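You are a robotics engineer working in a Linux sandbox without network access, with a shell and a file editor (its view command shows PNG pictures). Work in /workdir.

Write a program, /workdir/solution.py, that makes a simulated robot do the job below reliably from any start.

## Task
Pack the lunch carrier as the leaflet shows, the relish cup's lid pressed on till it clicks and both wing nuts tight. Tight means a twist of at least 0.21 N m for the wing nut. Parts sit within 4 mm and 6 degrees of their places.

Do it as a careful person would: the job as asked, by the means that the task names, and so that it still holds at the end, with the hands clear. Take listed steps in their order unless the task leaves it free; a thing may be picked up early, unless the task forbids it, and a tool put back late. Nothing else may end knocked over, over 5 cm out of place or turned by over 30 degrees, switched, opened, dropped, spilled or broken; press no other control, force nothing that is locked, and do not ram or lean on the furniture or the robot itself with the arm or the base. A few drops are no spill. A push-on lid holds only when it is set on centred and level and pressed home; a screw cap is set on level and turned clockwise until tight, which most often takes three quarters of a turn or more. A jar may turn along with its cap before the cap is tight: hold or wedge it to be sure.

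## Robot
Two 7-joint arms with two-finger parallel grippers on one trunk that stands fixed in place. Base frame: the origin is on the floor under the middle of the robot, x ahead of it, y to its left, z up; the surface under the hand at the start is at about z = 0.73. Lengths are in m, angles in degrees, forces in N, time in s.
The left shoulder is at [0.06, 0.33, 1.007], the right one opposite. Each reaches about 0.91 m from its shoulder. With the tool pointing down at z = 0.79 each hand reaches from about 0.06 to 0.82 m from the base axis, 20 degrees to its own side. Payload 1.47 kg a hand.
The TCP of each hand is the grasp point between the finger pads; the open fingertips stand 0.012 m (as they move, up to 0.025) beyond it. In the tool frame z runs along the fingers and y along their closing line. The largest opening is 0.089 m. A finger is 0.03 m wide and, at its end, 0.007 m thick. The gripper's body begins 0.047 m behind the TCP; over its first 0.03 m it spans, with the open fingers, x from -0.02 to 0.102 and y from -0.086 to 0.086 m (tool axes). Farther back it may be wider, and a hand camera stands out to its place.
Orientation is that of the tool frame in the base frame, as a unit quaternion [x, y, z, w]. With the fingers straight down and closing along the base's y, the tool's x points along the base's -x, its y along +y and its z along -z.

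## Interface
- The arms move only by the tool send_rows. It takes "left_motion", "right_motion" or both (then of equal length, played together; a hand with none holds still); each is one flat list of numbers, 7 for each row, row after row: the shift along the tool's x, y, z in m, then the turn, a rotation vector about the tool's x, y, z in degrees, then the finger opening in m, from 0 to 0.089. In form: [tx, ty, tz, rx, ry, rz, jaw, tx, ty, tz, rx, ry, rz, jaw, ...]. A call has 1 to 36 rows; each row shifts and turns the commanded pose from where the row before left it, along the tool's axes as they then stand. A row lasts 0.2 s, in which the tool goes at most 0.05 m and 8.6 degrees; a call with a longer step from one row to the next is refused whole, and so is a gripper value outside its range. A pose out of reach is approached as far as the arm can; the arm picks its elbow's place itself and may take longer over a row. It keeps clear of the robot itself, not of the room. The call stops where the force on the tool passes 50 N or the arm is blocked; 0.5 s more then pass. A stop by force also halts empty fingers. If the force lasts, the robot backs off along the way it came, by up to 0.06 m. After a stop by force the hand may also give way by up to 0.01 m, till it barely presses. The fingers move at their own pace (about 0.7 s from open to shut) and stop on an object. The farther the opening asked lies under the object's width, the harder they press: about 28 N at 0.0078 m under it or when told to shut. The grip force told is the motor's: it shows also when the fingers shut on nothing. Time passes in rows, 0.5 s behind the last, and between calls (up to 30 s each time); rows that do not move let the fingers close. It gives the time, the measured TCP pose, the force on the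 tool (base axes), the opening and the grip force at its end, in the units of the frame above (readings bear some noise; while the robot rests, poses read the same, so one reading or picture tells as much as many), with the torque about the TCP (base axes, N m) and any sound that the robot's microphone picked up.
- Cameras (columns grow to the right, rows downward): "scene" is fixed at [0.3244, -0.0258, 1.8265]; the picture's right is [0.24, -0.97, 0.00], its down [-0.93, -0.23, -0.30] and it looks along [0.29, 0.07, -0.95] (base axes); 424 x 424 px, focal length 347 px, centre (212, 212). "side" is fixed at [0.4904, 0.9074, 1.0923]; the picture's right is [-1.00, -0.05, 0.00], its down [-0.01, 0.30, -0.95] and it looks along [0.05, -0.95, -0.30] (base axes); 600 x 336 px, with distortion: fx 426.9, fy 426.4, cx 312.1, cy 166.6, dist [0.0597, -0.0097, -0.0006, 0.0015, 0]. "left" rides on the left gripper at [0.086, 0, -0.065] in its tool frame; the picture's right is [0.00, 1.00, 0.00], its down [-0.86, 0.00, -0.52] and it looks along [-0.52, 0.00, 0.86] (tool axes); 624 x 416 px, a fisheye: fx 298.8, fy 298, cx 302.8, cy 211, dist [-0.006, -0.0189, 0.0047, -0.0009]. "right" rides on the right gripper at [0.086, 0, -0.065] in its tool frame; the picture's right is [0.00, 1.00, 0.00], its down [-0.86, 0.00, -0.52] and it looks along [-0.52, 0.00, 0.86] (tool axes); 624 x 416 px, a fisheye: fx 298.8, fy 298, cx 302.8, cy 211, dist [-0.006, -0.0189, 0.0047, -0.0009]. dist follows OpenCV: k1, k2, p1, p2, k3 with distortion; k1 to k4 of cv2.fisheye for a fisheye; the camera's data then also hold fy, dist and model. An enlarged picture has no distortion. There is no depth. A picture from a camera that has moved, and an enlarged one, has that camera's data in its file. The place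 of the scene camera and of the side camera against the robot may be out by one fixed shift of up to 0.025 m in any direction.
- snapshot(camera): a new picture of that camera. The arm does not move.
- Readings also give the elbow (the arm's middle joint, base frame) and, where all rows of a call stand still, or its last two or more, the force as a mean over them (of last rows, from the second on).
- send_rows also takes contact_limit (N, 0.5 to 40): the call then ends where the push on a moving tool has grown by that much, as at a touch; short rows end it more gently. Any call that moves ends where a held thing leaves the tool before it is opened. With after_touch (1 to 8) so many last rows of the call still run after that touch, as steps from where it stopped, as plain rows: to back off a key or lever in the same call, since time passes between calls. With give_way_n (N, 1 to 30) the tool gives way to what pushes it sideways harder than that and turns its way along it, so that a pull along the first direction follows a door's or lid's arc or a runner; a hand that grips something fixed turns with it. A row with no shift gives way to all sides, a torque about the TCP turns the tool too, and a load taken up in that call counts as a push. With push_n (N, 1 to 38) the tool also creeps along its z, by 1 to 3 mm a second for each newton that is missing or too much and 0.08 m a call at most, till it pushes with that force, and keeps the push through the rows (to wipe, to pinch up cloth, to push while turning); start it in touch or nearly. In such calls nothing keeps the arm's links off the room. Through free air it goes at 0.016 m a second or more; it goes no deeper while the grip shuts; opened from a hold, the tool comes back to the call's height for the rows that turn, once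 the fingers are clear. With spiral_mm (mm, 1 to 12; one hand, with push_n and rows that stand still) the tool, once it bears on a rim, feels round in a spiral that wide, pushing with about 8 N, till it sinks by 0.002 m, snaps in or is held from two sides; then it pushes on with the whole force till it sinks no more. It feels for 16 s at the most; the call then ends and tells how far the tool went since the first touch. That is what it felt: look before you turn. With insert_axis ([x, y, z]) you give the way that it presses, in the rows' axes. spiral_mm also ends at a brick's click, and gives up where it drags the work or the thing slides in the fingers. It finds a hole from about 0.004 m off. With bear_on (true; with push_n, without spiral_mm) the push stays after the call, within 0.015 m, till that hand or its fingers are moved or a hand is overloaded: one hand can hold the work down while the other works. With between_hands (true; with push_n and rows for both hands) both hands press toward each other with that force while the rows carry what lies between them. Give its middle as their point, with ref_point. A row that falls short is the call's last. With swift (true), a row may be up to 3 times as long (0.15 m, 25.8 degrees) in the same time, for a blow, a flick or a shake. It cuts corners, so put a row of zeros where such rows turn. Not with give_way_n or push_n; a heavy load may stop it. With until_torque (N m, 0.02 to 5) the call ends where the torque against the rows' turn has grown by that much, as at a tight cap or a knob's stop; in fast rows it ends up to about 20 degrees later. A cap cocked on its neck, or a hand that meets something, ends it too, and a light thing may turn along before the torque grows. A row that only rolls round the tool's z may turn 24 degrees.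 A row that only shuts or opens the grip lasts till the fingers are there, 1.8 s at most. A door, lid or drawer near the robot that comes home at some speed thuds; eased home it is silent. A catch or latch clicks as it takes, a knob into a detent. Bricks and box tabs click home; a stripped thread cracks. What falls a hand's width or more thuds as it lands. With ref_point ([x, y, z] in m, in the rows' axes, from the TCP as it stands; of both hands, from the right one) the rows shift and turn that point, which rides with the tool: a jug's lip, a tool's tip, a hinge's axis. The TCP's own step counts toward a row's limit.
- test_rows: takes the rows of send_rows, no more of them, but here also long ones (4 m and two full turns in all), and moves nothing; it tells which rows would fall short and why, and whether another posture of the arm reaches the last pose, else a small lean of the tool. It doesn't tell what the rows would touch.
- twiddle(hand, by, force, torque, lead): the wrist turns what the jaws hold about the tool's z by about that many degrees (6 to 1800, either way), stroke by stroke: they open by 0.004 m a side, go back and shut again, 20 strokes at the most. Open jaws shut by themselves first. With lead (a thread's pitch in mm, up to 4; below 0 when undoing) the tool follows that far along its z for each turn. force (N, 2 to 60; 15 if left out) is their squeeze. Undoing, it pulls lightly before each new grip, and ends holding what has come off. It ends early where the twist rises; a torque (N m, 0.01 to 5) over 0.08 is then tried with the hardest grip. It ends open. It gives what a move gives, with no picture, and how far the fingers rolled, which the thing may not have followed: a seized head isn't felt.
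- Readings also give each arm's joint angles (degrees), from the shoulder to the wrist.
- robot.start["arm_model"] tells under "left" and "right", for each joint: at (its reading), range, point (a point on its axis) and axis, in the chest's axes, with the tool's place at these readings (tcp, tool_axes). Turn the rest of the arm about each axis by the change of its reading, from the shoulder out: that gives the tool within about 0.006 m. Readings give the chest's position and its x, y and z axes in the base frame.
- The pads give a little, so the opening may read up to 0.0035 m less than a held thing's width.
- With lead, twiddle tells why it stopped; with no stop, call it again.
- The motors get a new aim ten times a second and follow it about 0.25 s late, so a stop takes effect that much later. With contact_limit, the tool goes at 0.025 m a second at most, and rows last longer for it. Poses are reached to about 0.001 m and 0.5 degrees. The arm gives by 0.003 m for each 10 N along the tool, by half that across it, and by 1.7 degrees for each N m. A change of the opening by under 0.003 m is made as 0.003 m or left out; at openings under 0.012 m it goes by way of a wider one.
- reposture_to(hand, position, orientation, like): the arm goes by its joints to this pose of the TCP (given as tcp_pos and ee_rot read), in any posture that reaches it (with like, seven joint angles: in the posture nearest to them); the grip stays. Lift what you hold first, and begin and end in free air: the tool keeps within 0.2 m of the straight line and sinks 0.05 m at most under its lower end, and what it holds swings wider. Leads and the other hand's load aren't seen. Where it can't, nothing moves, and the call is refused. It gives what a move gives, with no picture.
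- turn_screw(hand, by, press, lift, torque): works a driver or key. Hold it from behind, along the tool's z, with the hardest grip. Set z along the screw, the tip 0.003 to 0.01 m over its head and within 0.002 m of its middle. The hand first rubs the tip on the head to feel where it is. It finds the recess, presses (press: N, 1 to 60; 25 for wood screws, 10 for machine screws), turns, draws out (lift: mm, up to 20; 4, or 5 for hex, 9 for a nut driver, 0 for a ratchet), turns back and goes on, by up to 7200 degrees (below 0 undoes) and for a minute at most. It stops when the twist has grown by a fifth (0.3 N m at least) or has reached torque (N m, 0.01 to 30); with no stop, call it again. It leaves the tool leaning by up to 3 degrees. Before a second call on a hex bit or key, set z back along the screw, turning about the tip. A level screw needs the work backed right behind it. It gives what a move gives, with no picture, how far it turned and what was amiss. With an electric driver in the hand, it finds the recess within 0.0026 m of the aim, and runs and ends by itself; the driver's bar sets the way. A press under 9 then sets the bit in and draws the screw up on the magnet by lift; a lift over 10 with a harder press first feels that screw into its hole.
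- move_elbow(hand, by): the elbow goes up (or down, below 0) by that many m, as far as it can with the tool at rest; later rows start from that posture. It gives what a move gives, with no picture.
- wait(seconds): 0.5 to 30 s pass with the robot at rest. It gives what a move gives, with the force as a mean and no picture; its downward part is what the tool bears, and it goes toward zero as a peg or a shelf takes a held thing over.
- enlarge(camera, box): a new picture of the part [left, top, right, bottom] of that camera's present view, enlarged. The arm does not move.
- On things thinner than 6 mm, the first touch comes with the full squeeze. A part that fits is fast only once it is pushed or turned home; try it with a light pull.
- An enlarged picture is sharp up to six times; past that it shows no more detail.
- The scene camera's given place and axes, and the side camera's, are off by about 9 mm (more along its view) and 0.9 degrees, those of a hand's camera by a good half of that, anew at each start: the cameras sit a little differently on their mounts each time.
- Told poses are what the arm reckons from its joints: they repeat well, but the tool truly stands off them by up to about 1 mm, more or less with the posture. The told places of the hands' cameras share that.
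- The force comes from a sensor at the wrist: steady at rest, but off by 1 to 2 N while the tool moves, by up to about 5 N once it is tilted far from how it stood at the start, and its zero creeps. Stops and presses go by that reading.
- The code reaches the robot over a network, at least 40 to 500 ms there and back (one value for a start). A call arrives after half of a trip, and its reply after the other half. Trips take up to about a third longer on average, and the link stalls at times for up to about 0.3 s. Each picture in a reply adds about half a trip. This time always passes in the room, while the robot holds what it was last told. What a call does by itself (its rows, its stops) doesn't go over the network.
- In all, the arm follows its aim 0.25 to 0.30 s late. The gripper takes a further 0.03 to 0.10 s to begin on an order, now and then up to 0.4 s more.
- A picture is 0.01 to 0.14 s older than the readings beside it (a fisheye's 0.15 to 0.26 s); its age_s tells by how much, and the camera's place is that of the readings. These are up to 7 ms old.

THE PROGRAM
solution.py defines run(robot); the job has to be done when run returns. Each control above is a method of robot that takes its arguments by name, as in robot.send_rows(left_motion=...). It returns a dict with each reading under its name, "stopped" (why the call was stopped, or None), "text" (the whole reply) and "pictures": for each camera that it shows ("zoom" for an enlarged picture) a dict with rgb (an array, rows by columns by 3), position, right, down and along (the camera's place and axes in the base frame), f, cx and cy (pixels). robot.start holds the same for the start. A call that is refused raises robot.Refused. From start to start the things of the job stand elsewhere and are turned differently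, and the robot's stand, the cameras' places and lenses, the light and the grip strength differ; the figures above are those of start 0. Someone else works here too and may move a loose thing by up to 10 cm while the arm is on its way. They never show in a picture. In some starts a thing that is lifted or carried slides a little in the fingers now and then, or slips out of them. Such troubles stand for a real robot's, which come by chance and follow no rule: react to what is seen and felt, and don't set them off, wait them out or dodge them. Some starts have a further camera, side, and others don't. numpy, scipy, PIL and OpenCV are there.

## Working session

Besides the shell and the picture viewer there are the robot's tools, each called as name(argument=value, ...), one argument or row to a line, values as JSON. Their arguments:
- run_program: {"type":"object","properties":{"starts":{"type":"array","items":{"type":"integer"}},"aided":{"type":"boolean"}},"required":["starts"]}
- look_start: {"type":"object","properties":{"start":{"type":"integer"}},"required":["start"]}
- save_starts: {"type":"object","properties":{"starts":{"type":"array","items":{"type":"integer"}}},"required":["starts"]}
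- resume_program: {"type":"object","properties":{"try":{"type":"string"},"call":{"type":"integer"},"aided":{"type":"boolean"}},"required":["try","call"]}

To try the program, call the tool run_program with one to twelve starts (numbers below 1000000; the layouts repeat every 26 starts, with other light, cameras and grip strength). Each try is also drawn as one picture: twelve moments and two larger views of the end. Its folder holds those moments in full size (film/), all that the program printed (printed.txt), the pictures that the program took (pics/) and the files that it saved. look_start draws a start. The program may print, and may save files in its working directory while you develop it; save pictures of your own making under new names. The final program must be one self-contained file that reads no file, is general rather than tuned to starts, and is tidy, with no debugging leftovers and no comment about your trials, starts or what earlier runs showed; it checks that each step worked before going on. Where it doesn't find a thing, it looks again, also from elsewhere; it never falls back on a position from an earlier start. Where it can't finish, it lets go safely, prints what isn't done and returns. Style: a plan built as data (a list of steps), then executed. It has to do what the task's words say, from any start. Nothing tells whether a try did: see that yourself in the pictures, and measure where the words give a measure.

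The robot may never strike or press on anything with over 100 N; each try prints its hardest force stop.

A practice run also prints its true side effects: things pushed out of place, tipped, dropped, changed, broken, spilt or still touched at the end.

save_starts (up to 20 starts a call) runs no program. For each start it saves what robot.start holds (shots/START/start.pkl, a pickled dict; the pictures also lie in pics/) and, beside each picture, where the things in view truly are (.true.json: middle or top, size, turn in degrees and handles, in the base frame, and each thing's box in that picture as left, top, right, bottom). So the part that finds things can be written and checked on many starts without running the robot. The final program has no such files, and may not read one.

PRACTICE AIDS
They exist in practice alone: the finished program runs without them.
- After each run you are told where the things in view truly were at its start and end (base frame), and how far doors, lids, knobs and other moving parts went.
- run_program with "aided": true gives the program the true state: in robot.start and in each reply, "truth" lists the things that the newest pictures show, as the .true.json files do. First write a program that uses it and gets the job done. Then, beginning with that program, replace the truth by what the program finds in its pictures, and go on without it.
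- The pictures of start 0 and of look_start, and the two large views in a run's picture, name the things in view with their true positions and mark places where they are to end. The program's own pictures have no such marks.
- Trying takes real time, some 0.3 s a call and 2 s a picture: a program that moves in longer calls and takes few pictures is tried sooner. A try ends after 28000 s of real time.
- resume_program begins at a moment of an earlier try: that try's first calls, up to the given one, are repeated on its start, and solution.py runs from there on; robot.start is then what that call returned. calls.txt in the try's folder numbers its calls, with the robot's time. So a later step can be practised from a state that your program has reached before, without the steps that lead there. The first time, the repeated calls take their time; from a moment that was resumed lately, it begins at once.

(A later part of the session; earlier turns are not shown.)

```bash
cd /workdir; cat dev/t.sh; dev/t.sh 043_start157 465 500 190; echo ......; dev/t.sh 043_start157 740 850 190
```

```text
#!/bin/bash
# t.sh RUN lo hi [width]
awk -F'[[ ]' -v a=$2 -v b=$3 '$2>=a && $2<=b' /workdir/runs/$1/trace.txt | grep -v checkpoint | cut -c1-${4:-170}
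[466 904s] feel True tool [ 525.6 -236.6  764.4] y6.4 t179.1 F [-0.1  0.6  0.5]
[467 907s] feel False tool [ 525.5 -236.6  762.3] y6.4 t179.1 F [-0.1  0.5  0.7]
[468 908s] closed r [ 525.8 -235.8  763.1] y6.4 t179.4 lag [ 0.4 -0.8 -0.8] F [-0.1  0.6  2.6] M [-0.11 -0.05  0.02] jaw 31.6 25.5
[469 910s] feel True load [ 505.8 -238.9  769.9] y96.4 t90.3 F [-0.3  0.   0.1]
[472 913s] hold vs plan [ 0.2 -0.2 -0.7 -0.6 -0.4 -1.9] q0.86 jaw 31.6 25.5
[473 917s] SOUND ['heard: thud'] []
[473 917s] stop: stopped in row 10 (right hand): the held thing left the tool; the commanded pose is now the measured one
[473 917s] >>> Could not set the first wing nut on a rod: the right arm was stopped: stopped in row 10 (right hand): the held thing left the tool; the commanded pose is now the measured one.
[473 917s] #### look over the table and find the frame
[482 931s] survey l (0.62, 0.29)  known 9
[488 942s] survey r (0.62, 0.29)  known 9
[498 949s] follow pan lid [571.6 124.9 887.1] y179.9 t0.5 q0.00 frame [571.9 125.5 729.5] y73.4 t0.0
[499 949s] follow handle [573.  125.6 883.8] y73.6 t0.7 q0.76 frame [572.7 124.7 729.5] y73.4 t0.0
[499 949s] #### set the first wing nut on a rod
......
[743 1411s] follow pan lid [571.8 123.3 887.6] y179.5 t2.1 q0.56 frame [572.1 123.9 729.6] y72.9 t0.0
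[744 1411s] follow handle [572.8 124.  884.2] y71.7 t0.5 q0.74 frame [572.4 123.2 729.6] y71.5 t0.0
[744 1411s] #### set the second wing nut on the other rod
[753 1420s] survey r (0.62, 0.29) second wing nut:0.13 known 10
[765 1443s] survey l (0.62, 0.29) second wing nut:0.40 known 10
[774 1459s] survey l (0.62, 0.08) second wing nut:0.22 known 10
[782 1482s] survey r (0.62, 0.08) second wing nut:0.63 known 11
[782 1482s] == second wing nut right grip [ -0.  -15.8  29.3] y-90.0 t157.5 at [ 440.2 -390.1  738.2] y54.6 t0.4
[787 1497s] >>> Could not set the second wing nut on the other rod: the second wing nut is no longer where it was.
[787 1497s] #### look over the table and find the frame
[794 1511s] survey l (0.62, 0.29)  known 10
[800 1522s] survey r (0.62, 0.29)  known 10
[804 1529s] follow pan lid [572.  123.2 887.5] y178.0 t3.8 q0.57 frame [572.3 123.7 729.6] y71.5 t0.0
[805 1529s] follow handle [572.9 123.5 884.4] y71.7 t0.7 q0.78 frame [572.5 122.7 729.6] y71.5 t0.0
[805 1529s] #### set the second wing nut on the other rod
[814 1538s] survey r (0.62, 0.29) second wing nut:0.14 known 10
[826 1560s] survey l (0.62, 0.29) second wing nut:0.40 known 10
[835 1576s] survey l (0.62, 0.08) second wing nut:0.22 known 10
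[843 1600s] survey r (0.62, 0.08) second wing nut:0.63 known 11
[843 1600s] == second wing nut right grip [ -0.  -15.7  28.9] y-90.0 t157.5 at [ 439.7 -391.5  737.5] y54.4 t1.0
[848 1614s] >>> Could not set the second wing nut on the other rod: the second wing nut is no longer where it was.
[848 1614s] #### look over the table and find the frame
```

```bash
cd /workdir; dev/t.sh 043_start167 255 760 170 | grep -v "feel True\|survey\|checkpoint"
```

```text
[255 440s] sight red pan [545.  -25.7 852.5] y-5.2 t3.9 q0.84
[259 444s] hold vs plan [-0.2 -0.3  1.7 -0.2  0.1  0.1] q0.93 jaw 45.6 17.6
[260 444s] sight red pan [545.3 -25.7 852.6] y-5.1 t3.7 q0.75
[266 454s] lined [-0.1  0.2 -1.2] asked [ 0.2 -0.3  1.7]
[267 458s] feel False load [545.4 -25.9 861.4] y159.8 t0.2 F [-0.6  0.4  0.1]
[272 463s] sight relish cup [544.8 -26.5 860.5] y159.8 t3.9 q0.95
[272 463s] #### set the lid on the relish cup
[272 463s] == relish cup lid left grip [-1.5  2.6 25.6] y-60.0 t172.0 at [735.  135.5 733.6] y-0.0 t1.3
[276 475s] sight relish cup lid [734.  137.7 737.3] y0.0 t0.2 q0.86
[276 475s] == relish cup lid left grip [-1.5  2.6 25.6] y-60.0 t172.0 at [734.  137.7 737.3] y0.0 t0.2
[280 483s] sight relish cup lid [734.2 137.7 737.7] y0.0 t0.3 q0.85
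[283 488s] closed l [732.3 140.5 764.4] y-59.9 t171.9 lag [-0.2  0.4 -1.2] F [-0.5  0.1 -0.3] M [-0.03 -0.1  -0.01] jaw 52.7 18.1
[287 493s] hold vs plan [ 0.2 -0.4 -1.2  0.2  0.2 -0.1] q0.80 jaw 52.7 18.5
[291 502s] sight relish cup [544.4 -26.4 860.1] y159.7 t4.0 q0.95
[294 505s] hold vs plan [ 0.2 -0.4 -1.1  0.3  0.4 -0.1] q0.86 jaw 52.7 17.9
[295 505s] sight relish cup [544.6 -26.3 860.2] y159.7 t3.9 q0.91
[306 522s] lined [-0.4 -0.1 -0.2] asked [ 0.1  0.1 -0.2]
[307 526s] feel False load [545.2 -26.4 876.6] y60.2 t0.5 F [-0.7 -0.2  0.9]
[312 532s] sight relish cup lid [544.9 -26.4 876.1] y60.2 t4.1 q0.93
[312 532s] >>> Could not set the lid on the relish cup: the relish cup lid does not sit as it should.
[312 532s] #### look over the table and find the frame
[331 580s] seek relish cup lid z885 q0.97 [547.3 -25.8 878.1] y0.0 t0.2
[331 580s] #### press the relish cup's lid home
[331 580s] == relish cup lid right grip [ 0.  -0.  34.9] y-0.0 t180.0 at [547.3 -25.8 878.1] y0.0 t0.0
[335 594s] sight relish cup lid [546.3 -26.6 877.4] y0.0 t3.6 q0.93
[338 600s] lined [-0.6  0.6  0.6] asked [0. 0. 0.]
[339 602s] feel False tool [546.  -25.6 915. ] y-0.3 t179.5 F [0.4 0.  0.4]
[347 610s] SOUND ['heard: snap'] []
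[347 610s] bearing r [545.9 -24.9 912.4] y-0.3 t179.0 lag [  1.7  -1.7 -13.4] F [-0.8 -0.9 17.2] M [-0.05  0.31  0.  ] jaw 0.0 22.3
[348 614s] #### centre the relish cup in the red pan
[352 619s] sight red pan [546.4 -25.1 853.9] y-5.5 t3.4 q0.87
[353 619s] sight relish cup lid [546.3 -26.9 877.5] y0.0 t1.9 q0.97
[353 619s] == relish cup lid right grip [ 0.   0.  23.6] y60.0 t180.0 at [546.3 -26.9 877.5] y0.0 t1.9
[357 627s] sight relish cup lid [545.4 -26.4 876. ] y0.1 t3.8 q0.94
[357 627s] == relish cup lid left grip [ 0.  -0.  23.6] y-20.0 t180.0 at [545.4 -26.4 876. ] y0.1 t3.8
[364 645s] sight relish cup lid [544.6 -27.5 875.1] y0.1 t4.0 q0.92
[367 651s] closed l [544.8 -28.  897.2] y-20.3 t176.1 lag [-1.1  0.8  1.5] F [-0.4 -0.1  0.2] M [ 0.   -0.07 -0.01] jaw 52.1 16.1
[369 654s] feel False tool [546.2 -26.7 897.3] y-20.8 t176.0 F [-0.5  0.2  0.6]
[375 662s] sight red pan [544.9 -25.7 852.2] y-5.4 t3.7 q0.84
[376 662s] sight relish cup lid [545.7 -27.4 875.9] y0.1 t4.0 q0.97
[376 662s] #### set the pan lid on the red pan
[376 662s] == pan lid left grip [ 0.   0.  35.4] y80.0 t180.0 at [732.4 334.6 738.1] y0.0 t0.1
[380 673s] sight pan lid [732.4 335.  737.7] y-0.0 t0.2 q0.93
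[380 673s] == pan lid left grip [ 0.   0.  35.4] y80.0 t180.0 at [732.4 335.  737.7] y-0.0 t0.2
[384 679s] sight pan lid [732.6 334.7 737.4] y-0.0 t0.1 q0.92
[387 684s] closed l [732.2 334.7 772.9] y80.2 t179.8 lag [-0.2 -0.4 -0.1] F [-0.8  0.   0.2] M [ 0.01 -0.05 -0.01] jaw 24.4 24.9
[390 688s] hold vs plan [ 0.1  0.4  0.1  0.1  0.1 -0.2] q0.87 jaw 24.4 25.3
[395 702s] sight red pan [544.7 -25.8 852. ] y-5.4 t3.8 q0.78
[399 707s] hold vs plan [ 0.1  0.5  0.1  0.1  0.1 -0.2] q0.89 jaw 24.4 24.8
[400 707s] sight red pan [545.  -25.7 852.1] y-5.5 t3.7 q0.78
[403 713s] lined [-0.1 -0.3  1. ] asked [0. 0. 0.]
[404 715s] feel False load [544.7 -26.1 897.1] y160.2 t0.2 F [-0.8  0.2  0.1]
[406 717s] hold vs plan [ 0.2  0.6  0.2  0.2 -0.1 -0.2] q0.89 jaw 24.4 24.9
[409 722s] lined [-0.5 -0.2  0.5] asked [0. 0. 0.]
[410 724s] feel False load [545.  -25.9 897.8] y160.2 t0.1 F [-0.9 -0.2  0.3]
[414 728s] hold vs plan [ 0.2  0.6  0.1  0.2 -0.1 -0.2] q0.88 jaw 24.4 24.8
[416 732s] lined [-0.4 -0.  -0. ] asked [0. 0. 0.]
[417 735s] feel False load [545.7 -25.7 891. ] y159.6 t0.2 F [-0.7 -0.2  0.1]
[420 738s] hold vs plan [ 0.4  0.9  0.2  1.1 -0.7 -0.2] q0.89 jaw 24.4 25.1
[422 742s] lined [0.6 0.3 2.6] asked [0. 0. 0.]
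[423 744s] feel False load [544.7 -25.2 896.3] y160.1 t0.2 F [-1.  -0.2  0. ]
[426 747s] hold vs plan [ 1.1  1.1  0.5  1.5 -2.1 -0.2] q0.88 jaw 24.4 24.9
[430 754s] lined [ 0.5 -0.1 -0. ] asked [ 0.6  0.1 -0. ]
[431 757s] feel False load [545.4 -25.  891.6] y160.3 t0.1 F [-0.8 -0.2  0.2]
[433 758s] hold vs plan [ 1.1  1.   0.4  1.5 -2.1 -0.2] q0.85 jaw 24.4 24.8
[435 762s] lined [-0.1  0.1  2.6] asked [0. 0. 0.]
[436 764s] feel False load [545.1 -26.6 897. ] y159.7 t0.2 F [-0.9 -0.5 -0.1]
[438 765s] hold vs plan [ 1.2  1.4  0.5  2.2 -2.5 -0.2] q0.86 jaw 24.4 25.1
[441 770s] lined [ 0.1  0.1 -0.3] asked [0. 0. 0.]
[442 773s] feel False load [544.8 -25.7 897.7] y160.1 t0.2 F [-1.2 -0.5  0.5]
[444 774s] hold vs plan [ 1.2  1.3  0.5  2.  -2.5 -0.2] q0.86 jaw 24.4 25.0
[444 774s] >>> Could not set the pan lid on the red pan: the pan lid does not go down to its seat.
[444 774s] #### set the pan lid on the red pan
[448 781s] hold vs plan [ 1.2  1.2  0.4  1.9 -2.5 -0.2] q0.84 jaw 24.4 24.2
[453 794s] sight red pan [544.1 -25.3 852. ] y-5.3 t3.8 q0.73
[456 798s] hold vs plan [ 1.1  1.2  0.4  1.6 -2.4  0.1] q0.84 jaw 24.4 24.7
[457 798s] sight red pan [544.3 -25.6 851.9] y-5.3 t3.8 q0.64
[460 804s] lined [-0.5  0.1 -0.3] asked [0. 0. 0.]
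[461 806s] feel False load [544.1 -25.5 897.6] y0.2 t0.2 F [-0.8 -0.5  0.2]
[464 808s] hold vs plan [ 1.1  1.   0.4  1.6 -2.3  0.1] q0.85 jaw 24.4 25.2
[468 816s] lined [-0.6  0.2 -0.1] asked [ 0.4 -0.   0.1]
[469 818s] feel False load [543.9 -25.7 897.3] y-0.0 t0.1 F [-0.8 -0.4  0. ]
[471 819s] hold vs plan [ 1.1  1.   0.4  1.5 -2.2  0.1] q0.86 jaw 24.4 24.9
[474 824s] lined [ 0.  -0.3 -0. ] asked [0. 0. 0.]
[475 828s] feel False load [545.2 -26.4 892. ] y-0.0 t0.1 F [-1.  -0.3 -0.1]
[477 829s] hold vs plan [ 1.   1.1  0.4  1.4 -2.   0.1] q0.87 jaw 24.4 24.7
[479 833s] lined [-0.2 -0.1  2.3] asked [0. 0. 0.]
[480 836s] feel False load [544.  -26.1 894.7] y-0.2 t0.5 F [-0.9 -0.2 -0.4]
[483 838s] hold vs plan [-0.   1.   0.8  1.5  0.2  0.2] q0.86 jaw 24.4 25.5
[487 845s] lined [0.1 0.  0. ] asked [ 0.8 -0.8 -0.4]
[488 847s] feel False load [544.4 -24.7 895.9] y0.4 t0.2 F [-0.9 -0.5  0. ]
[490 849s] hold vs plan [-0.   1.3  0.8  1.8  0.1  0.2] q0.83 jaw 24.4 25.0
[493 854s] lined [-0.3  0.3  0.1] asked [0. 0. 0.]
[494 856s] feel False load [544.1 -26.1 897.7] y-0.1 t0.1 F [-0.8 -0.5  0.2]
[496 857s] hold vs plan [-0.1  1.5  0.9  1.6  0.1  0.1] q0.86 jaw 24.4 24.9
[501 866s] lined [-0.4 -0.1  0.4] asked [-0.4 -0.2  0.4]
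[502 869s] feel False load [544.5 -25.7 895.4] y-0.1 t0.1 F [-0.8 -0.2  0.3]
[504 870s] hold vs plan [-0.4  0.2  0.9 -0.9  0.9  0.2] q0.86 jaw 24.4 24.6
[504 870s] >>> Could not set the pan lid on the red pan: the pan lid does not go down to its seat.
[504 870s] #### look over the table and find the frame
[510 883s] hold vs plan [-0.4 -0.   0.8 -0.8  0.9  0.2] q0.85 jaw 24.4 24.9
[512 889s] feel False load [732.  334.3 737.6] y-0.1 t0.1 F [-0.9 -0.1 -0.6]
[514 892s] put down at [732.6 334.7 737.4] y-0.0 t0.1
[520 899s] seek pan lid z738 q0.98 [731.4 333.9 737.3] y0.0 t0.0
[530 922s] follow red pan [545.1 -24.8 852.8] y-4.7 t4.2 q0.78 frame [548.3 -25.  730.9] y175.7 t0.0
[531 922s] follow red pan [545.4 -25.1 853.4] y-4.7 t3.5 q0.80 frame [548.6 -25.3 730.9] y175.7 t0.0
[531 922s] #### set the pan lid on the red pan
[531 922s] == pan lid left grip [ 0.  -0.  35.4] y-80.0 t180.0 at [731.4 333.9 737.3] y0.0 t0.0
[537 939s] sight pan lid [731.5 333.7 737.7] y0.0 t0.2 q0.97
[537 939s] == pan lid left grip [ 0.  -0.  35.4] y-80.0 t180.0 at [731.5 333.7 737.7] y0.0 t0.2
[542 947s] sight pan lid [731.6 334.1 737.8] y0.0 t0.1 q0.96
[545 952s] closed l [731.1 334.  773.3] y-79.8 t179.8 lag [-0.   0.6 -0.1] F [-1.3 -0.1  0.4] M [ 0.   -0.08 -0.01] jaw 24.4 24.9
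[549 957s] hold vs plan [ 0.   0.1 -0.   0.1 -0.1 -0.2] q0.88 jaw 24.4 24.7
[553 965s] sight red pan [543.2 -25.9 852.1] y-4.6 t4.0 q0.80
[557 970s] hold vs plan [ 0.   0.  -0.   0.2 -0.1 -0.2] q0.88 jaw 24.4 24.9
[558 970s] sight red pan [543.6 -26.3 852.6] y-4.8 t3.4 q0.78
[564 980s] lined [0.2 0.4 0.5] asked [-0.7  0.4 -0.7]
[565 982s] feel False load [543.8 -25.7 897.1] y-40.0 t0.2 F [-1.  -0.1 -0.4]
[567 984s] hold vs plan [-0.  -0.3  0.  -0.7  0.  -0.2] q0.85 jaw 24.4 24.8
[569 988s] lined [-0.1 -0.4  0.1] asked [0. 0. 0.]
[570 990s] feel False load [543.6 -26.8 897.4] y-40.0 t0.1 F [-1.1 -0.3 -0.8]
[572 992s] hold vs plan [-0.1 -0.7  0.  -1.5  0.2 -0.2] q0.85 jaw 24.4 25.3
[575 997s] lined [ 0.3 -0.   0.8] asked [0. 0. 0.]
[576 1000s] feel False load [545.  -26.2 890.6] y-40.0 t0.2 F [-0.7  0.  -0.3]
[581 1006s] sight pan lid [543.4 -26.2 888.5] y-40.1 t3.8 q0.96
[581 1006s] #### thread the handle on the rods
[611 1069s] == handle right grip [-0.   0.  76.5] y180.0 t180.0 at [ 744.8 -414.6  737.4] y89.1 t2.4
[615 1079s] rod [621.6 -32.1 931.8] was [622.4 -30.9 930.9] elev 77 q0.85
[619 1084s] rod [473.7 -20.1 931.5] was [474.8 -19.7 930.9] elev 77 q0.77
[619 1084s] frame [547.5 -26.1 730.9] y175.4 t0.0 miss 0.13
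[619 1084s] == handle right grip [-0.   0.  76.5] y180.0 t180.0 at [ 744.8 -414.6  737.4] y89.1 t2.4
[624 1094s] sight handle [ 744.3 -416.1  733.9] y89.2 t2.3 q0.83
[624 1094s] == handle right grip [-0.   0.  76.5] y180.0 t180.0 at [ 744.3 -416.1  733.9] y89.2 t2.3
[628 1099s] sight handle [ 743.8 -415.7  734.1] y89.2 t2.2 q0.86
[631 1104s] closed r [ 744.  -418.7  811.2] y-90.6 t177.7 lag [-0.  -0.3 -0.7] F [0.4 0.4 0.5] M [-0.09 -0.01  0.  ] jaw 15.1 27.9
[635 1109s] hold vs plan [-0.3  2.3 -0.1  1.9  0.   0.3] q0.79 jaw 15.5 27.4
[639 1119s] rod [621.5 -31.7 930.9] was [621.2 -32.  930.9] elev 76 q0.79
[643 1123s] hold vs plan [-0.9  1.8  0.5  1.4  0.  -0.1] q0.79 jaw 15.5 28.3
[652 1138s] lined [-0.5 -0.4  0.3] asked [ 1.9  0.9 -0.4]
[653 1142s] feel False load [548.  -25.4 890.5] y175.6 t0.3 F [ 1.  -0.1  1.1]
[653 1142s] >>> Could not thread the handle on the rods: the handle does not go over the rods.
[653 1142s] #### thread the handle on the rods
[658 1150s] hold vs plan [ 0.9  1.7  0.2  1.5 -1.2 -0.3] q0.81 jaw 15.1 27.8
[662 1155s] rod [621.4 -31.7 931.3] was [621.2 -32.  930.9] elev 76 q0.79
[666 1160s] rod [473.9 -19.6 930.6] was [473.7 -20.1 930.9] elev 76 q0.85
[666 1160s] frame [547.7 -25.6 730.9] y175.2 t0.0 miss 0.05
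[670 1166s] hold vs plan [ 0.9  1.8  0.3  1.4 -1.2 -0.1] q0.82 jaw 15.5 28.1
[682 1185s] lined [-0.2  0.2  0.3] asked [ 0.8 -0.   0.1]
[685 1191s] rod [620.8 -32.2 931.9] was [621.4 -31.8 930.9] elev 82 q0.80
[686 1193s] feel False load [547.6 -25.3 889.1] y175.4 t0.2 F [0.6 0.5 0.7]
[689 1195s] hold vs plan [ 3.8  2.3  0.9  1.9 -3.8  0. ] q0.77 jaw 15.1 28.2
[691 1199s] lined [-0.2  0.1  0.9] asked [0. 0. 0.]
[692 1201s] feel False load [549.  -26.4 889.3] y175.0 t0.5 F [ 3.2  0.4 -1.7]
[694 1202s] hold vs plan [ 8.1  2.5  0.5  2.  -6.7  0.3] q0.76 jaw 14.7 28.1
[699 1208s] sight handle [545.3 -25.6 886.7] y174.9 t3.1 q0.82
[699 1208s] #### set the first wing nut on a rod
[708 1214s] == first wing nut right grip [ 5.8 17.8 20. ] y90.0 t90.0 at [ 655.3 -391.2  743.5] y0.7 t90.0
[712 1235s] sight first wing nut [ 653.  -391.3  744.9] y0.4 t90.3 q0.85
[712 1235s] == first wing nut right grip [ 5.7 17.6 20. ] y90.0 t90.0 at [ 653.  -391.3  744.9] y0.4 t90.3
[715 1243s] sight first wing nut [ 653.4 -392.2  744.6] y0.6 t90.0 q0.79
[718 1250s] feel False tool [ 653.9 -411.7  762.6] y90.7 t179.9 F [ 0.1 -0.1  1.1]
[719 1252s] closed r [ 653.4 -411.5  763.8] y90.7 t179.4 lag [ 0.2 -0.5 -1.2] F [-0.2  0.   2.9] M [0.03 0.03 0.01] jaw 31.3 28.0
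[722 1256s] hold vs plan [ 0.3  0.1  0.1  0.3 -0.1  0.3] q0.83 jaw 31.3 27.6
[728 1274s] >>> Could not set the first wing nut on a rod: a rod is not where it was.
[728 1274s] #### set the first wing nut on a rod
[732 1283s] hold vs plan [ 0.3  0.3 -0.1  0.3  0.1  0.7] q0.78 jaw 31.3 27.4
[738 1295s] >>> Could not set the first wing nut on a rod: a rod is not where it was.
[738 1295s] #### look over the table and find the frame
[744 1312s] hold vs plan [ 0.2  0.   0.2  0.6 -0.3 -0.4] q0.84 jaw 31.3 27.6
[746 1318s] feel False load [ 535.8 -399.9  745.4] y0.6 t90.1 F [ 0.5 -0.1  0.2]
[748 1321s] put down at [ 535.6 -400.3  745.9] y0.6 t90.0
```

```bash
cd /workdir; dev/t.sh 043_start158 400 980 170 | grep -v "feel True tool\|survey\|checkpoint\|lined"
```

```text
[404 735s] feel False load [543.  106.4 886.6] y-79.8 t0.1 F [0.  0.1 0.9]
[409 741s] sight pan lid [543.4 106.6 886.4] y-79.8 t0.1 q0.96
[409 741s] #### thread the handle on the rods
[409 741s] == handle right grip [ 0.   0.8 76.4] y-0.0 t170.0 at [ 736.8 -109.5  736.5] y90.1 t0.1
[415 755s] rod [549.3 181.3 930.6] was [548.9 180.  930.7] elev 81 q0.84
[419 760s] rod [535.8  33.9 930.8] was [535.6  32.6 930.7] elev 81 q0.86
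[419 760s] frame [542.6 107.6 730.7] y84.8 t0.0 miss 0.02
[419 760s] == handle right grip [ 0.   0.8 76.4] y-0.0 t170.0 at [ 736.8 -109.5  736.5] y90.1 t0.1
[424 768s] sight handle [ 735.4 -109.6  736.7] y90.1 t0.2 q0.85
[424 768s] == handle right grip [ 0.   0.8 76.4] y-0.0 t170.0 at [ 735.4 -109.6  736.7] y90.1 t0.2
[427 771s] sight handle [ 735.1 -109.6  737.1] y90.1 t0.3 q0.82
[430 777s] closed r [ 734.1 -110.5  813.7] y90.1 t170.4 lag [-0.6 -0.5 -0.2] F [ 0.2 -0.9 -0.2] M [0.06 0.02 0.01] jaw 15.1 24.9
[431 779s] feel True load [ 735.1 -109.6  762.9] y90.1 t0.3 F [ 0.2 -0.5 -1.5]
[434 782s] hold vs plan [ 0.4 -0.3  0.1 -0.2  0.5 -0.2] q0.78 jaw 15.1 24.8
[438 790s] rod [549.4 181.3 930.4] was [549.3 181.3 930.7] elev 79 q0.82
[442 794s] hold vs plan [ 0.4  0.1  0.1  0.2  0.5 -0.2] q0.74 jaw 15.1 25.1
[443 798s] feel True load [543.  107.7 910.6] y84.6 t0.4 F [ 0.2 -0.5 -1.4]
[451 812s] feel True load [542.2 107.3 888.1] y84.6 t0.3 F [ 0.1 -0.5 -1.2]
[454 815s] rod [549.1 181.1 930.3] was [549.3 181.3 930.7] elev 82 q0.88
[455 817s] feel False load [542.8 108.5 884.2] y84.8 t0.2 F [-0.1 -0.6 -0.1]
[459 821s] sight handle [544.  108.4 883.9] y85.0 t0.2 q0.71
[459 821s] #### set the first wing nut on a rod
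[465 829s] == first wing nut right grip [ 5.8 17.7 20. ] y90.0 t90.0 at [ 685.4 -172.3  746.9] y-129.2 t89.7
[470 842s] sight first wing nut [ 684.7 -172.   745.2] y-129.1 t90.0 q0.77
[470 842s] == first wing nut right grip [ 5.8 17.7 20. ] y90.0 t90.0 at [ 684.7 -172.   745.2] y-129.1 t90.0
[474 848s] sight first wing nut [ 684.  -171.5  744.1] y-129.4 t89.7 q0.75
[477 855s] feel False tool [ 669.2 -159.8  761.9] y-39.4 t179.8 F [ 0.3 -0.3  0.5]
[478 856s] closed r [ 669.2 -159.7  762.7] y-39.3 t179.9 lag [-0.1 -0.1 -0.8] F [0.4 0.3 2.3] M [ 0.02 -0.02  0.  ] jaw 31.7 27.7
[479 858s] feel True load [ 683.6 -171.5  768.9] y-129.6 t89.7 F [ 0.3 -0.5 -0.5]
[482 861s] hold vs plan [ 0.2  0.1  0.6 -0.  -0.1 -0.2] q0.80 jaw 31.7 28.0
[485 878s] feel True load [505.4   4.4 961. ] y-155.3 t0.1 F [ 0.  -0.2  0.3]
[486 879s] feel True load [505.3   4.5 950.8] y-155.2 t0.1 F [-0.1  0.   0.3]
[488 880s] rod [536.   32.7 929.6] was [535.8  33.9 930.7] elev -18 q0.67
[489 885s] feel True load [565.1  35.1 961. ] y-155.4 t0.1 F [-0.1 -0.3  0.2]
[490 886s] feel True load [565.2  34.9 951.1] y-155.5 t0.1 F [0.  0.  0.3]
[492 888s] rod [536.6  32.7 929.2] was [535.8  33.9 930.7] elev -23 q0.59
[492 888s] frame [542.8 107.5 729.9] y84.8 t0.0 miss 0.12
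[496 893s] hold vs plan [ 0.2  0.2  0.6  0.1 -0.1  0.1] q0.85 jaw 31.7 28.1
[501 903s] feel True load [536.4  33.4 925.1] y-155.7 t0.3 F [-0.6 -0.8  3.1]
[506 908s] sight first wing nut [536.4  33.2 925. ] y-154.3 t0.5 q0.74
[506 908s] #### spin the first wing nut down
[513 925s] sight first wing nut [536.3  32.8 924.5] y-155.5 t0.2 q0.77
[514 925s] sight first wing nut [536.3  32.8 924.4] y-155.4 t0.2 q0.78
[522 942s] rolled 180 True l [536.1  33.  959.1] y-155.5 t179.8 lag [-0.6 -0.3 -0.2] F [-2.3 -0.4  0.5] M [-0.01 -0.03  0.02] jaw 4.1 26.1
[528 950s] sight first wing nut [536.3  32.8 923.9] y24.6 t0.1 q0.78
[535 964s] rolled 180 True l [536.3  32.9 958.1] y-155.4 t179.9 lag [-0.9 -0.3  0.2] F [-0.2  0.2  0.1] M [ 0.02 -0.06  0.02] jaw 4.1 26.4
[541 972s] sight first wing nut [536.5  32.4 923.9] y-155.5 t0.3 q0.77
[551 991s] rolled 180 True l [535.9  32.3 957.7] y-155.3 t179.8 lag [-0.8 -0.7  0.6] F [-0.1  0.3  0.3] M [ 0.01 -0.02 -0.03] jaw 4.1 25.8
[557 1000s] sight first wing nut [536.4  32.9 923.3] y24.5 t0.3 q0.77
[565 1015s] rolled 180 True l [536.4  32.4 957.8] y-155.7 t179.9 lag [-0.7 -1.   0.1] F [-2.3 -1.6  0.1] M [0.03 0.   0.03] jaw 4.1 26.4
[571 1023s] sight first wing nut [537.2  32.6 922.4] y-155.4 t0.2 q0.73
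[579 1038s] rolled 180 True l [537.3  31.9 956.4] y-155.3 t179.9 lag [-1.5 -1.2  0.3] F [-2.5 -0.8  0.2] M [-0.01 -0.04  0.03] jaw 4.1 26.2
[585 1046s] sight first wing nut [537.9  32.2 922.2] y24.4 t0.1 q0.77
[593 1062s] rolled 180 True l [538.1  31.7 956.8] y-155.8 t179.9 lag [-1.8 -1.8 -0.1] F [-2.3 -1.3  0.5] M [ 0.03 -0.02  0.02] jaw 4.1 25.9
[599 1070s] sight first wing nut [538.9  31.9 921.7] y-156.0 t0.5 q0.79
[608 1086s] rolled 180 True l [537.2  31.6 956. ] y-156.3 t179.8 lag [-1.4 -1.6 -0.1] F [-2.2 -1.6  0.6] M [ 0.07 -0.03  0.02] jaw 4.1 25.6
[614 1094s] sight first wing nut [538.3  32.1 921.2] y23.5 t0.3 q0.77
[621 1109s] rolled 180 True l [537.7  32.1 955.3] y-156.4 t179.9 lag [-1.9 -1.6  0.1] F [-1.8 -2.   0.4] M [ 0.01 -0.06  0.03] jaw 4.1 25.8
[627 1117s] sight first wing nut [538.   32.2 920.7] y-156.7 t0.2 q0.80
[637 1135s] rolled 180 True l [538.   32.1 955. ] y-156.8 t179.8 lag [-3.  -1.7 -0.4] F [0.2 0.  0.1] M [ 0.04  0.04 -0.01] jaw 4.1 26.0
[643 1143s] sight first wing nut [537.8  32.2 920.1] y23.1 t0.2 q0.81
[651 1159s] rolled 180 True l [538.1  31.8 954.5] y-157.2 t179.8 lag [-2.8 -2.7 -0.2] F [-2.1 -1.3  0.6] M [0.01 0.05 0.03] jaw 4.1 26.2
[657 1167s] sight first wing nut [538.8  31.7 919.8] y-157.3 t0.0 q0.81
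[668 1186s] rolled 180 True l [536.9  31.6 953.7] y-157.7 t179.9 lag [-2.5 -2.9  0.1] F [-1.5 -2.   0.6] M [ 0.03  0.02 -0.02] jaw 4.1 25.5
[674 1194s] sight first wing nut [537.   31.9 919.2] y22.3 t0.4 q0.79
[684 1213s] rolled 180 True l [536.6  31.8 953.4] y-157.8 t179.7 lag [-2.4 -2.1 -0.3] F [ 0.2 -0.3  0.4] M [0.06 0.08 0.05] jaw 4.1 26.0
[690 1221s] sight first wing nut [536.8  32.  918.3] y-158.0 t0.4 q0.81
[700 1238s] stop: stopped in row 8 (left hand): the torque grew by the amount asked; the commanded pose is now the measured one
[700 1238s] rolled 180 False l [537.3  31.5 953.6] y-42.7 t179.9 lag [0. 0. 0.] F [ 1.  -0.4  1.1] M [-0.02  0.   -0.07] jaw 4.1 25.7
[706 1246s] follow pan lid [543.9 104.3 888. ] y-79.8 t3.9 q0.54 frame [542.7 104.  729.9] y84.8 t0.0
[707 1246s] follow handle [544.5 105.  883.9] y85.3 t1.1 q0.71 frame [543.1 104.2 729.9] y85.1 t0.0
[707 1246s] #### set the second wing nut on the other rod
[707 1246s] == second wing nut right grip [-4.4 21.5 17.2] y90.0 t82.7 at [ 661.1 -231.1  745.8] y60.5 t92.2
[714 1263s] sight second wing nut [ 660.3 -231.7  745.1] y60.2 t90.3 q0.83
[714 1263s] == second wing nut right grip [-5.8 17.8 20. ] y-90.0 t90.0 at [ 660.3 -231.7  745.1] y60.2 t90.3
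[718 1269s] sight second wing nut [ 659.9 -231.4  744.5] y60.2 t90.6 q0.82
[721 1276s] feel False tool [ 675.6 -238.9  762.1] y-30.1 t179.4 F [-0.1 -0.2  0.4]
[722 1277s] closed r [ 675.9 -239.4  763.1] y-30.1 t179.5 lag [ 0.5  0.3 -1. ] F [-0.7 -1.   2.4] M [0.1  0.   0.01] jaw 31.2 28.2
[723 1279s] feel True load [ 660.4 -231.2  769.2] y60.1 t90.6 F [ 0.  -0.4 -0.4]
[728 1284s] hold vs plan [ 0.1 -0.4  2.2 -0.6  0.1  0.3] q0.85 jaw 31.2 27.8
[732 1299s] feel True load [534.5 162.5 990.9] y55.2 t0.2 F [ 0.  -0.7 -0.2]
[733 1300s] feel True load [534.7 162.5 981. ] y55.1 t0.2 F [ 0.1 -0.8 -0.2]
[735 1302s] rod [548.9 179.6 929.9] was [549.5 177.9 929.9] elev 58 q0.72
[736 1305s] feel True load [550.  192.  960.6] y55.1 t0.1 F [-0.1 -0.7 -0.4]
[737 1306s] feel True load [549.5 192.6 950.7] y55.1 t0.2 F [ 0.1 -0.6 -0.6]
[741 1310s] rod [548.8 179.5 929.8] was [549.5 177.9 929.9] elev 54 q0.76
[741 1310s] frame [542.7 105.9 729.9] y85.3 t0.0 miss 0.05
[744 1314s] hold vs plan [ 0.2 -0.4  2.1 -0.8  0.1  0.3] q0.88 jaw 31.2 28.1
[758 1336s] feel False load [549.1 180.2 925.4] y55.3 t0.1 F [ 0.6  0.  -0.3]
[762 1340s] sight second wing nut [548.7 179.6 925. ] y51.7 t0.3 q0.87
[762 1340s] #### spin the second wing nut down
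[771 1360s] sight second wing nut [548.1 179.4 924.7] y51.0 t0.2 q0.79
[772 1360s] sight second wing nut [548.1 179.3 924.5] y51.1 t0.8 q0.79
[778 1374s] rolled 180 True l [548.1 179.3 959.4] y-128.9 t179.9 lag [-0.  -0.  -0.3] F [ 0.3 -0.1 -1.8] M [ 0.   -0.03 -0.02] jaw 4.1 25.5
[783 1382s] sight second wing nut [547.8 179.5 924.2] y-129.5 t0.5 q0.77
[788 1393s] rolled 180 True l [548.1 179.5 959.7] y-129.5 t179.9 lag [-0.2 -0.1 -1. ] F [0.2 0.3 0.5] M [ 0.03 -0.01  0.03] jaw 4.1 25.7
[794 1401s] sight second wing nut [547.9 179.6 923.9] y49.9 t0.5 q0.74
[800 1414s] rolled 180 True l [547.3 179.4 958.7] y-130.2 t179.8 lag [ 0.5  0.5 -0.3] F [ 0.7 -0.3 -1.5] M [ 0.04 -0.01 -0.03] jaw 4.1 25.4
[806 1423s] sight second wing nut [547.8 179.8 923.4] y-130.8 t0.5 q0.77
[812 1436s] rolled 180 True l [547.2 179.8 958.3] y-130.9 t179.9 lag [ 0.4  0.8 -0.3] F [-1.8 -0.7  0.3] M [-0.01 -0.02  0.  ] jaw 4.1 25.6
[818 1444s] sight second wing nut [547.5 180.2 922.7] y48.5 t1.2 q0.78
[825 1458s] rolled 180 True l [547.5 179.6 956.9] y-131.8 t180.0 lag [ 0.2  1.1 -0.8] F [-0.2  0.1  0.2] M [0.03 0.   0.01] jaw 4.1 25.7
[831 1466s] sight second wing nut [547.7 180.3 922.5] y-132.2 t0.7 q0.76
[839 1483s] rolled 180 True l [546.9 180.7 956.6] y-132.2 t179.9 lag [ 0.3  2.1 -0. ] F [ 0.2 -0.4 -1.4] M [ 0.01 -0.02 -0.02] jaw 4.1 25.9
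[845 1492s] sight second wing nut [547.3 180.7 921.6] y47.4 t0.9 q0.76
[852 1506s] rolled 180 True l [547.  181.3 956. ] y-132.5 t179.9 lag [-0.7  2.9 -0.6] F [0.  0.  0.2] M [ 0.02 -0.02  0.  ] jaw 4.1 25.5
[858 1514s] sight second wing nut [546.6 181.  920.2] y-132.8 t1.1 q0.75
[865 1528s] rolled 180 True l [546.7 181.2 955.6] y-133.1 t179.9 lag [-0.7  3.4 -1.1] F [-2.   2.   1.7] M [ 0.06 -0.08  0.01] jaw 4.1 25.5
[871 1536s] sight second wing nut [547.  181.5 920.8] y46.5 t0.8 q0.76
[880 1552s] stop: stopped in row 10 (left hand): the torque grew by the amount asked; the commanded pose is now the measured one
[880 1552s] rolled 180 False l [547.1 180.8 955.3] y-34.9 t179.8 lag [0. 0. 0.] F [-0.3  0.8  0.8] M [-0.06 -0.04 -0.09] jaw 4.1 25.9
[886 1560s] follow pan lid [543.2 106.1 887.6] y-79.4 t0.4 q0.54 frame [542.  105.8 729.9] y85.3 t0.0
[887 1560s] follow handle [544.3 106.9 883.7] y86.0 t0.7 q0.72 frame [542.9 106.1 729.9] y85.8 t0.0
[887 1560s] #### tighten the first wing nut
[887 1560s] pair right [537.5  32.3 952.6] y138.3 t180.0 holder [498.4 140.2 911.9] y20.8 t112.0
[894 1582s] sight first wing nut [537.8  34.2 919.1] y138.0 t0.6 q0.81
[899 1597s] feel False tool [498.8 140.6 914.9] y21.2 t111.9 F [0.2 0.2 0.7]
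[904 1602s] bearing l [499.1 140.6 914.3] y21.0 t111.1 lag [ 2.3  9.3 -2. ] F [-1.5  0.3 17.8] M [-0.14 -0.04 -0.03] jaw 0.0 22.3
[905 1602s] sight first wing nut [537.6  34.3 919.2] y138.2 t0.5 q0.81
[910 1610s] rolled 4 True r [537.7  33.7 956.4] y134.5 t179.6 lag [-0.5 -0.3 -2.7] F [-2.  -2.3 -0.2] M [ 0.05 -0.01  0.11] jaw 4.1 25.8
[911 1611s] rolled 4 True r [537.8  33.7 956.4] y130.4 t179.7 lag [-0.6 -0.2 -2.7] F [-1.7 -2.2 -0.2] M [0.   0.   0.12] jaw 4.1 26.0
[912 1612s] rolled 4 True r [537.7  33.7 956.4] y126.8 t179.5 lag [-0.5 -0.3 -2.7] F [-1.5 -2.2 -0.3] M [0.05 0.02 0.11] jaw 4.1 25.8
[913 1614s] rolled 4 True r [537.6  33.6 956.3] y122.5 t179.5 lag [-0.6 -0.4 -2.6] F [ 0.6 -0.7 -0.2] M [0.08 0.02 0.12] jaw 4.1 26.2
[914 1615s] rolled 4 True r [537.7  33.7 956.4] y118.8 t179.5 lag [-0.6 -0.2 -2.7] F [-1.7 -2.5 -0.2] M [0.06 0.02 0.14] jaw 4.1 26.1
[915 1616s] rolled 4 True r [537.7  33.7 956.4] y114.9 t179.5 lag [-0.6 -0.2 -2.7] F [-1.3 -2.5 -0.3] M [0.06 0.04 0.17] jaw 4.3 25.1
[916 1617s] rolled 4 True r [537.6  33.7 956.3] y110.6 t179.5 lag [-0.6 -0.2 -2.6] F [ 0.6 -1.4 -0.1] M [0.09 0.   0.23] jaw 4.3 26.1
[917 1619s] rolled 4 True r [537.7  33.7 956.4] y107.0 t179.3 lag [-0.6 -0.1 -2.7] F [-1.7 -2.4 -0.2] M [0.05 0.01 0.25] jaw 4.3 26.6
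[918 1620s] rolled 4 True r [537.7  33.7 956.4] y102.8 t179.4 lag [-0.6 -0.  -2.7] F [-1.7 -2.3 -0.1] M [0.04 0.02 0.29] jaw 4.3 26.1
[919 1621s] rolled 4 True r [537.6  33.7 956.4] y99.0 t179.4 lag [-0.6 -0.1 -2.7] F [-1.5 -2.9 -0.2] M [0.08 0.03 0.29] jaw 4.3 25.7
[920 1622s] rolled 4 True r [537.5  33.8 956.4] y95.0 t179.3 lag [-0.5 -0.1 -2.7] F [-1.4 -2.9 -0.3] M [0.08 0.02 0.32] jaw 4.3 26.0
[921 1624s] rolled 4 True r [537.3  33.8 956.4] y91.0 t179.5 lag [-0.5 -0.3 -2.7] F [-1.9 -2.9 -0.1] M [0.03 0.05 0.44] jaw 4.3 26.4
[922 1625s] rolled 4 True r [537.4  33.9 956.4] y87.1 t179.5 lag [-0.4 -0.2 -2.7] F [-1.8 -2.6 -0.3] M [0.09 0.06 0.39] jaw 4.3 26.0
[931 1644s] follow pan lid [542.8 106.8 887.1] y-78.8 t2.7 q0.57 frame [541.6 106.5 729.9] y85.8 t0.0
[932 1644s] follow handle [545.  108.1 883.9] y86.0 t0.7 q0.71 frame [543.5 107.3 729.9] y85.8 t0.0
[932 1644s] #### tighten the second wing nut
[932 1644s] pair left [549.  181.1 955.1] y-34.4 t180.0 holder [589.1  66.1 917.3] y-59.2 t112.0
[939 1663s] sight second wing nut [547.8 181.4 920.2] y-35.4 t0.1 q0.70
[945 1680s] feel False tool [589.1  66.6 919.3] y-58.8 t111.5 F [-0.2 -0.3  1. ]
[951 1687s] bearing r [588.9  66.5 918.5] y-56.4 t110.8 lag [-10.8  -2.1  -3.2] F [-0.1  0.5 14.9] M [ 0.19  0.07 -0.08] jaw 0.0 22.1
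[952 1687s] sight second wing nut [547.9 181.4 920.3] y-35.5 t0.1 q0.67
[960 1699s] rolled 4 True l [547.6 181.  955.4] y-39.4 t179.9 lag [ 0.4  1.3 -0.5] F [ 0.9 -0.2  2.5] M [0.06 0.06 0.12] jaw 4.1 25.9
[961 1700s] rolled 4 True l [547.6 180.9 955.4] y-43.3 t179.8 lag [ 0.5  1.3 -0.5] F [ 1.4 -0.1  2.7] M [0.04 0.06 0.14] jaw 4.1 25.8
[962 1701s] rolled 4 True l [547.7 181.  955.4] y-47.3 t179.7 lag [ 0.6  1.1 -0.5] F [ 1.9 -0.3  2.8] M [0.1  0.03 0.18] jaw 4.3 26.2
[963 1703s] rolled 4 True l [547.6 180.9 955.4] y-51.2 t179.8 lag [ 0.7  1.2 -0.5] F [ 2.  -0.1  0.4] M [ 0.02 -0.02  0.18] jaw 4.3 26.3
[964 1704s] rolled 4 True l [547.6 180.9 955.4] y-55.1 t179.7 lag [ 0.8  1.2 -0.5] F [ 1.9 -0.1  0.3] M [0.06 0.04 0.24] jaw 4.3 26.1
[965 1705s] rolled 4 True l [547.6 180.9 955.4] y-58.9 t179.8 lag [ 0.9  1.1 -0.5] F [ 1.4 -0.5  0.4] M [0.09 0.   0.31] jaw 4.3 26.3
[966 1706s] rolled 4 True l [547.6 180.8 955.4] y-63.0 t179.6 lag [ 1.   1.1 -0.5] F [ 1.5 -0.6  0.4] M [0.08 0.01 0.39] jaw 4.3 25.8
[967 1708s] rolled 4 True l [547.7 180.9 955.4] y-66.8 t179.9 lag [ 1.   0.9 -0.5] F [ 1.5 -0.8  0.4] M [ 0.01 -0.02  0.41] jaw 4.3 26.2
[976 1727s] follow pan lid [541.8 105.2 887. ] y-78.9 t0.4 q0.56 frame [540.6 104.9 729.9] y85.8 t0.0
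[977 1727s] follow handle [544.6 107.1 883.5] y85.4 t0.7 q0.65 frame [543.2 106.4 729.9] y85.2 t0.0
[979 1735s] >>> The carrier is packed and both wing nuts are tight.
[979 1735s]  real time 2739 cpu 114
```

```bash
cd /workdir; for d in runs/043_*; do echo $d $(stat -c %y $d/printed.txt $d/film.png $d/trace.txt | cut -c12-19) $(tail -1 $d/trace.txt); done; for d in runs/040_*; do echo $d $(stat -c %y $d/printed.txt | cut -c12-19) $(tail -1 $d/trace.txt); done; nproc; uptime; dev/t.sh 043_start167 0 255 150 | grep -v "feel True\|survey\|checkpoint\|hold vs\|closed\|==" 
```

```text
runs/043_start153 07:14:36 00:00:00 07:14:36 [1350 2428s] real time 4040 cpu 199
runs/043_start157 07:04:19 00:00:00 07:04:19 [1244 2383s] real time 3454 cpu 377
runs/043_start158 06:52:54 00:00:00 06:52:54 [979 1735s] real time 2739 cpu 114
runs/043_start159 07:00:56 00:00:00 07:00:56 [1071 1989s] real time 3221 cpu 126
runs/043_start160 07:00:33 00:00:00 07:00:33 [1116 1944s] real time 3170 cpu 120
runs/043_start161 07:11:47 00:00:00 07:11:47 [1369 2415s] real time 3899 cpu 195
runs/043_start162 07:01:10 00:00:00 07:01:10 [1079 1932s] real time 3204 cpu 118
runs/043_start163 07:07:08 00:00:00 07:07:08 [1076 1983s] real time 3596 cpu 119
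runs/043_start164 06:52:15 00:00:00 06:52:15 [1024 1626s] real time 2727 cpu 115
runs/043_start165 06:58:29 00:00:00 06:58:29 [1136 1850s] real time 3049 cpu 142
runs/043_start166 06:54:32 00:00:00 06:54:32 [971 1674s] real time 2864 cpu 105
runs/043_start167 07:38:03 00:00:00 07:38:03 [1866 3194s] real time 5416 cpu 374
runs/040_start140 05:04:49 [978 1854s] real time 3271 cpu 104
runs/040_start141 04:56:46 [1018 1577s] real time 2807 cpu 113
runs/040_start142 05:02:15 [1003 1679s] real time 3136 cpu 123
runs/040_start143 04:58:11 [1026 1651s] real time 2917 cpu 112
runs/040_start144 05:04:16 [1151 1831s] real time 3257 cpu 215
runs/040_start145 05:09:00 [1108 2039s] real time 3566 cpu 147
runs/040_start146 04:40:27 [631 1151s] real time 1852 cpu 146
runs/040_start147 05:01:21 [1029 1731s] real time 3106 cpu 104
runs/040_start148 05:00:15 [1031 1585s] real time 2994 cpu 114
runs/040_start150 04:57:27 [1002 1532s] real time 2826 cpu 104
runs/040_start151 05:04:19 [994 1816s] real time 3241 cpu 106
runs/040_start152 05:12:22 [1268 2106s] real time 3746 cpu 155
2
 08:57:15 up 1 day,  8:50,  0 users,  load average: 0.00, 0.00, 0.00
[0 0s] #### look over the table and find the frame
[22 55s] follow frame [550.3 -24.8 730.6] y174.9 t0.0 q0.64 frame [550.3 -24.8 730.9] y174.9 t0.0
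[23 55s] follow frame [549.9 -24.7 731.1] y174.8 t0.0 q0.77 frame [549.9 -24.7 730.9] y174.8 t0.0
[23 55s] #### thread the blue pan on the rods
[27 62s] rod [621.3 -32.4 931.4] was [623.6 -31.3 930.9] elev 76 q0.85
[31 67s] rod [473.9 -19.7 931.9] was [476.2 -18.  930.9] elev 76 q0.72
[31 67s] frame [547.4 -26.  730.9] y175.1 t0.0 miss 0.00
[36 76s] sight blue pan [ 536.2 -410.5  739.5] y108.5 t0.7 q0.90
[39 79s] sight blue pan [ 535.9 -410.   739.7] y108.6 t0.6 q0.87
[50 97s] rod [621.5 -32.3 930.9] was [621.2 -32.4 930.9] elev 80 q0.78
[57 108s] lined [-0.1  0.2  0.8] asked [0. 0. 0.]
[60 113s] rod [620.9 -32.4 931.7] was [621.2 -32.4 930.9] elev 59 q0.88
[62 124s] feel False load [548.  -25.6 738.2] y175.2 t0.2 F [ 0.2 -0.1 -1.7]
[66 128s] sight blue pan [549.  -24.9 737.9] y174.9 t0.7 q0.79
[66 128s] #### thread the yellow pan on the rods
[72 143s] rod [620.5 -32.4 930.7] was [621.2 -32.4 930.9] elev 75 q0.74
[76 148s] rod [472.9 -19.3 929.7] was [473.7 -19.7 930.9] elev 75 q0.73
[76 148s] frame [546.9 -25.9 730.9] y174.9 t0.0 miss 0.07
[81 157s] sight yellow pan [559.4 329.5 739.1] y-0.0 t0.4 q0.91
[85 162s] sight yellow pan [559.6 329.5 738.8] y0.0 t0.2 q0.93
[95 179s] rod [620.4 -32.3 930.7] was [620.6 -32.4 930.9] elev 79 q0.76
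[104 192s] lined [ 0.1 -0.3 -0. ] asked [-0.8  0.2 -0.4]
[107 198s] rod [620.6 -31.8 930. ] was [620.6 -32.4 930.9] elev 51 q0.82
[108 206s] feel False load [547.1 -26.3 774.8] y-4.9 t0.1 F [-0.3 -0.3 -2. ]
[112 210s] sight yellow pan [547.3 -26.5 774.9] y-5.0 t0.3 q0.84
[112 210s] #### thread the green pan on the rods
[118 224s] rod [621.3 -32.6 931.7] was [620.6 -32.4 930.9] elev 72 q0.80
[122 229s] rod [474.2 -19.4 931.7] was [473.2 -19.3 930.9] elev 71 q0.78
[122 229s] frame [547.5 -25.9 730.9] y174.9 t0.0 miss 0.11
[127 237s] sight green pan [ 561.1 -240.1  740. ] y-0.3 t0.7 q0.87
[130 240s] sight green pan [ 560.7 -240.4  740.2] y-0.4 t0.7 q0.88
[141 258s] rod [621.5 -32.4 931.4] was [621.2 -32.5 930.9] elev 74 q0.85
[151 273s] lined [0.1 0.2 0.2] asked [ 0.4  0.4 -0.2]
[154 278s] rod [621.2 -32.9 931.6] was [621.2 -32.5 930.9] elev 47 q0.64
[155 284s] feel False load [547.8 -26.3 816.8] y-5.1 t0.3 F [ 0.3  0.2 -1.5]
[164 294s] sight green pan [544.7 -25.7 816. ] y-4.9 t3.6 q0.81
[164 294s] #### thread the red pan on the rods
[168 299s] rod [621.1 -32.2 931.7] was [621.2 -32.5 930.9] elev 77 q0.79
[172 304s] rod [473.7 -19.8 931.2] was [473.8 -19.3 930.9] elev 77 q0.75
[172 304s] frame [547.3 -26.  730.9] y175.2 t0.0 miss 0.12
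[177 312s] sight red pan [561.2 180.3 740.4] y-0.2 t0.7 q0.89
[181 317s] sight red pan [560.6 180.2 740.5] y-0.3 t0.7 q0.90
[191 332s] rod [621.4 -32.1 931.9] was [621.  -32.2 930.9] elev 79 q0.80
[195 338s] rod [473.8 -19.5 930.8] was [473.6 -19.8 930.9] elev 79 q0.79
[195 338s] frame [547.5 -25.8 730.9] y175.1 t0.0 miss 0.05
[206 355s] lined [ 0.1  0.3 -0. ] asked [ 0.6 -0.9 -0. ]
[210 362s] rod [621.2 -32.6 931.8] was [621.2 -32.1 930.9] elev 53 q0.72
[211 365s] feel False load [547.6 -25.5 855.1] y-4.7 t0.1 F [ 0.5 -0.1 -1.2]
[217 373s] lined [-0.2  0.3  0.4] asked [0. 0. 0.]
[218 375s] feel False load [547.4 -25.7 855.8] y-4.8 t0.2 F [ 0.1  0.  -1.2]
[224 382s] lined [-0.2  0.5  0. ] asked [0. 0. 0.]
[225 384s] feel False load [548.  -25.6 855. ] y-4.9 t0.2 F [ 0.6 -0.2 -1.1]
[233 393s] sight red pan [546.3 -25.9 853.7] y-5.5 t3.3 q0.87
[233 393s] #### set the relish cup in the red pan
[239 411s] sight relish cup [783.2 235.7 737.3] y-0.0 t0.1 q0.96
[243 417s] sight relish cup [783.4 235.4 737.6] y-0.0 t0.2 q0.91
[255 440s] sight red pan [545.  -25.7 852.5] y-5.2 t3.9 q0.84
```

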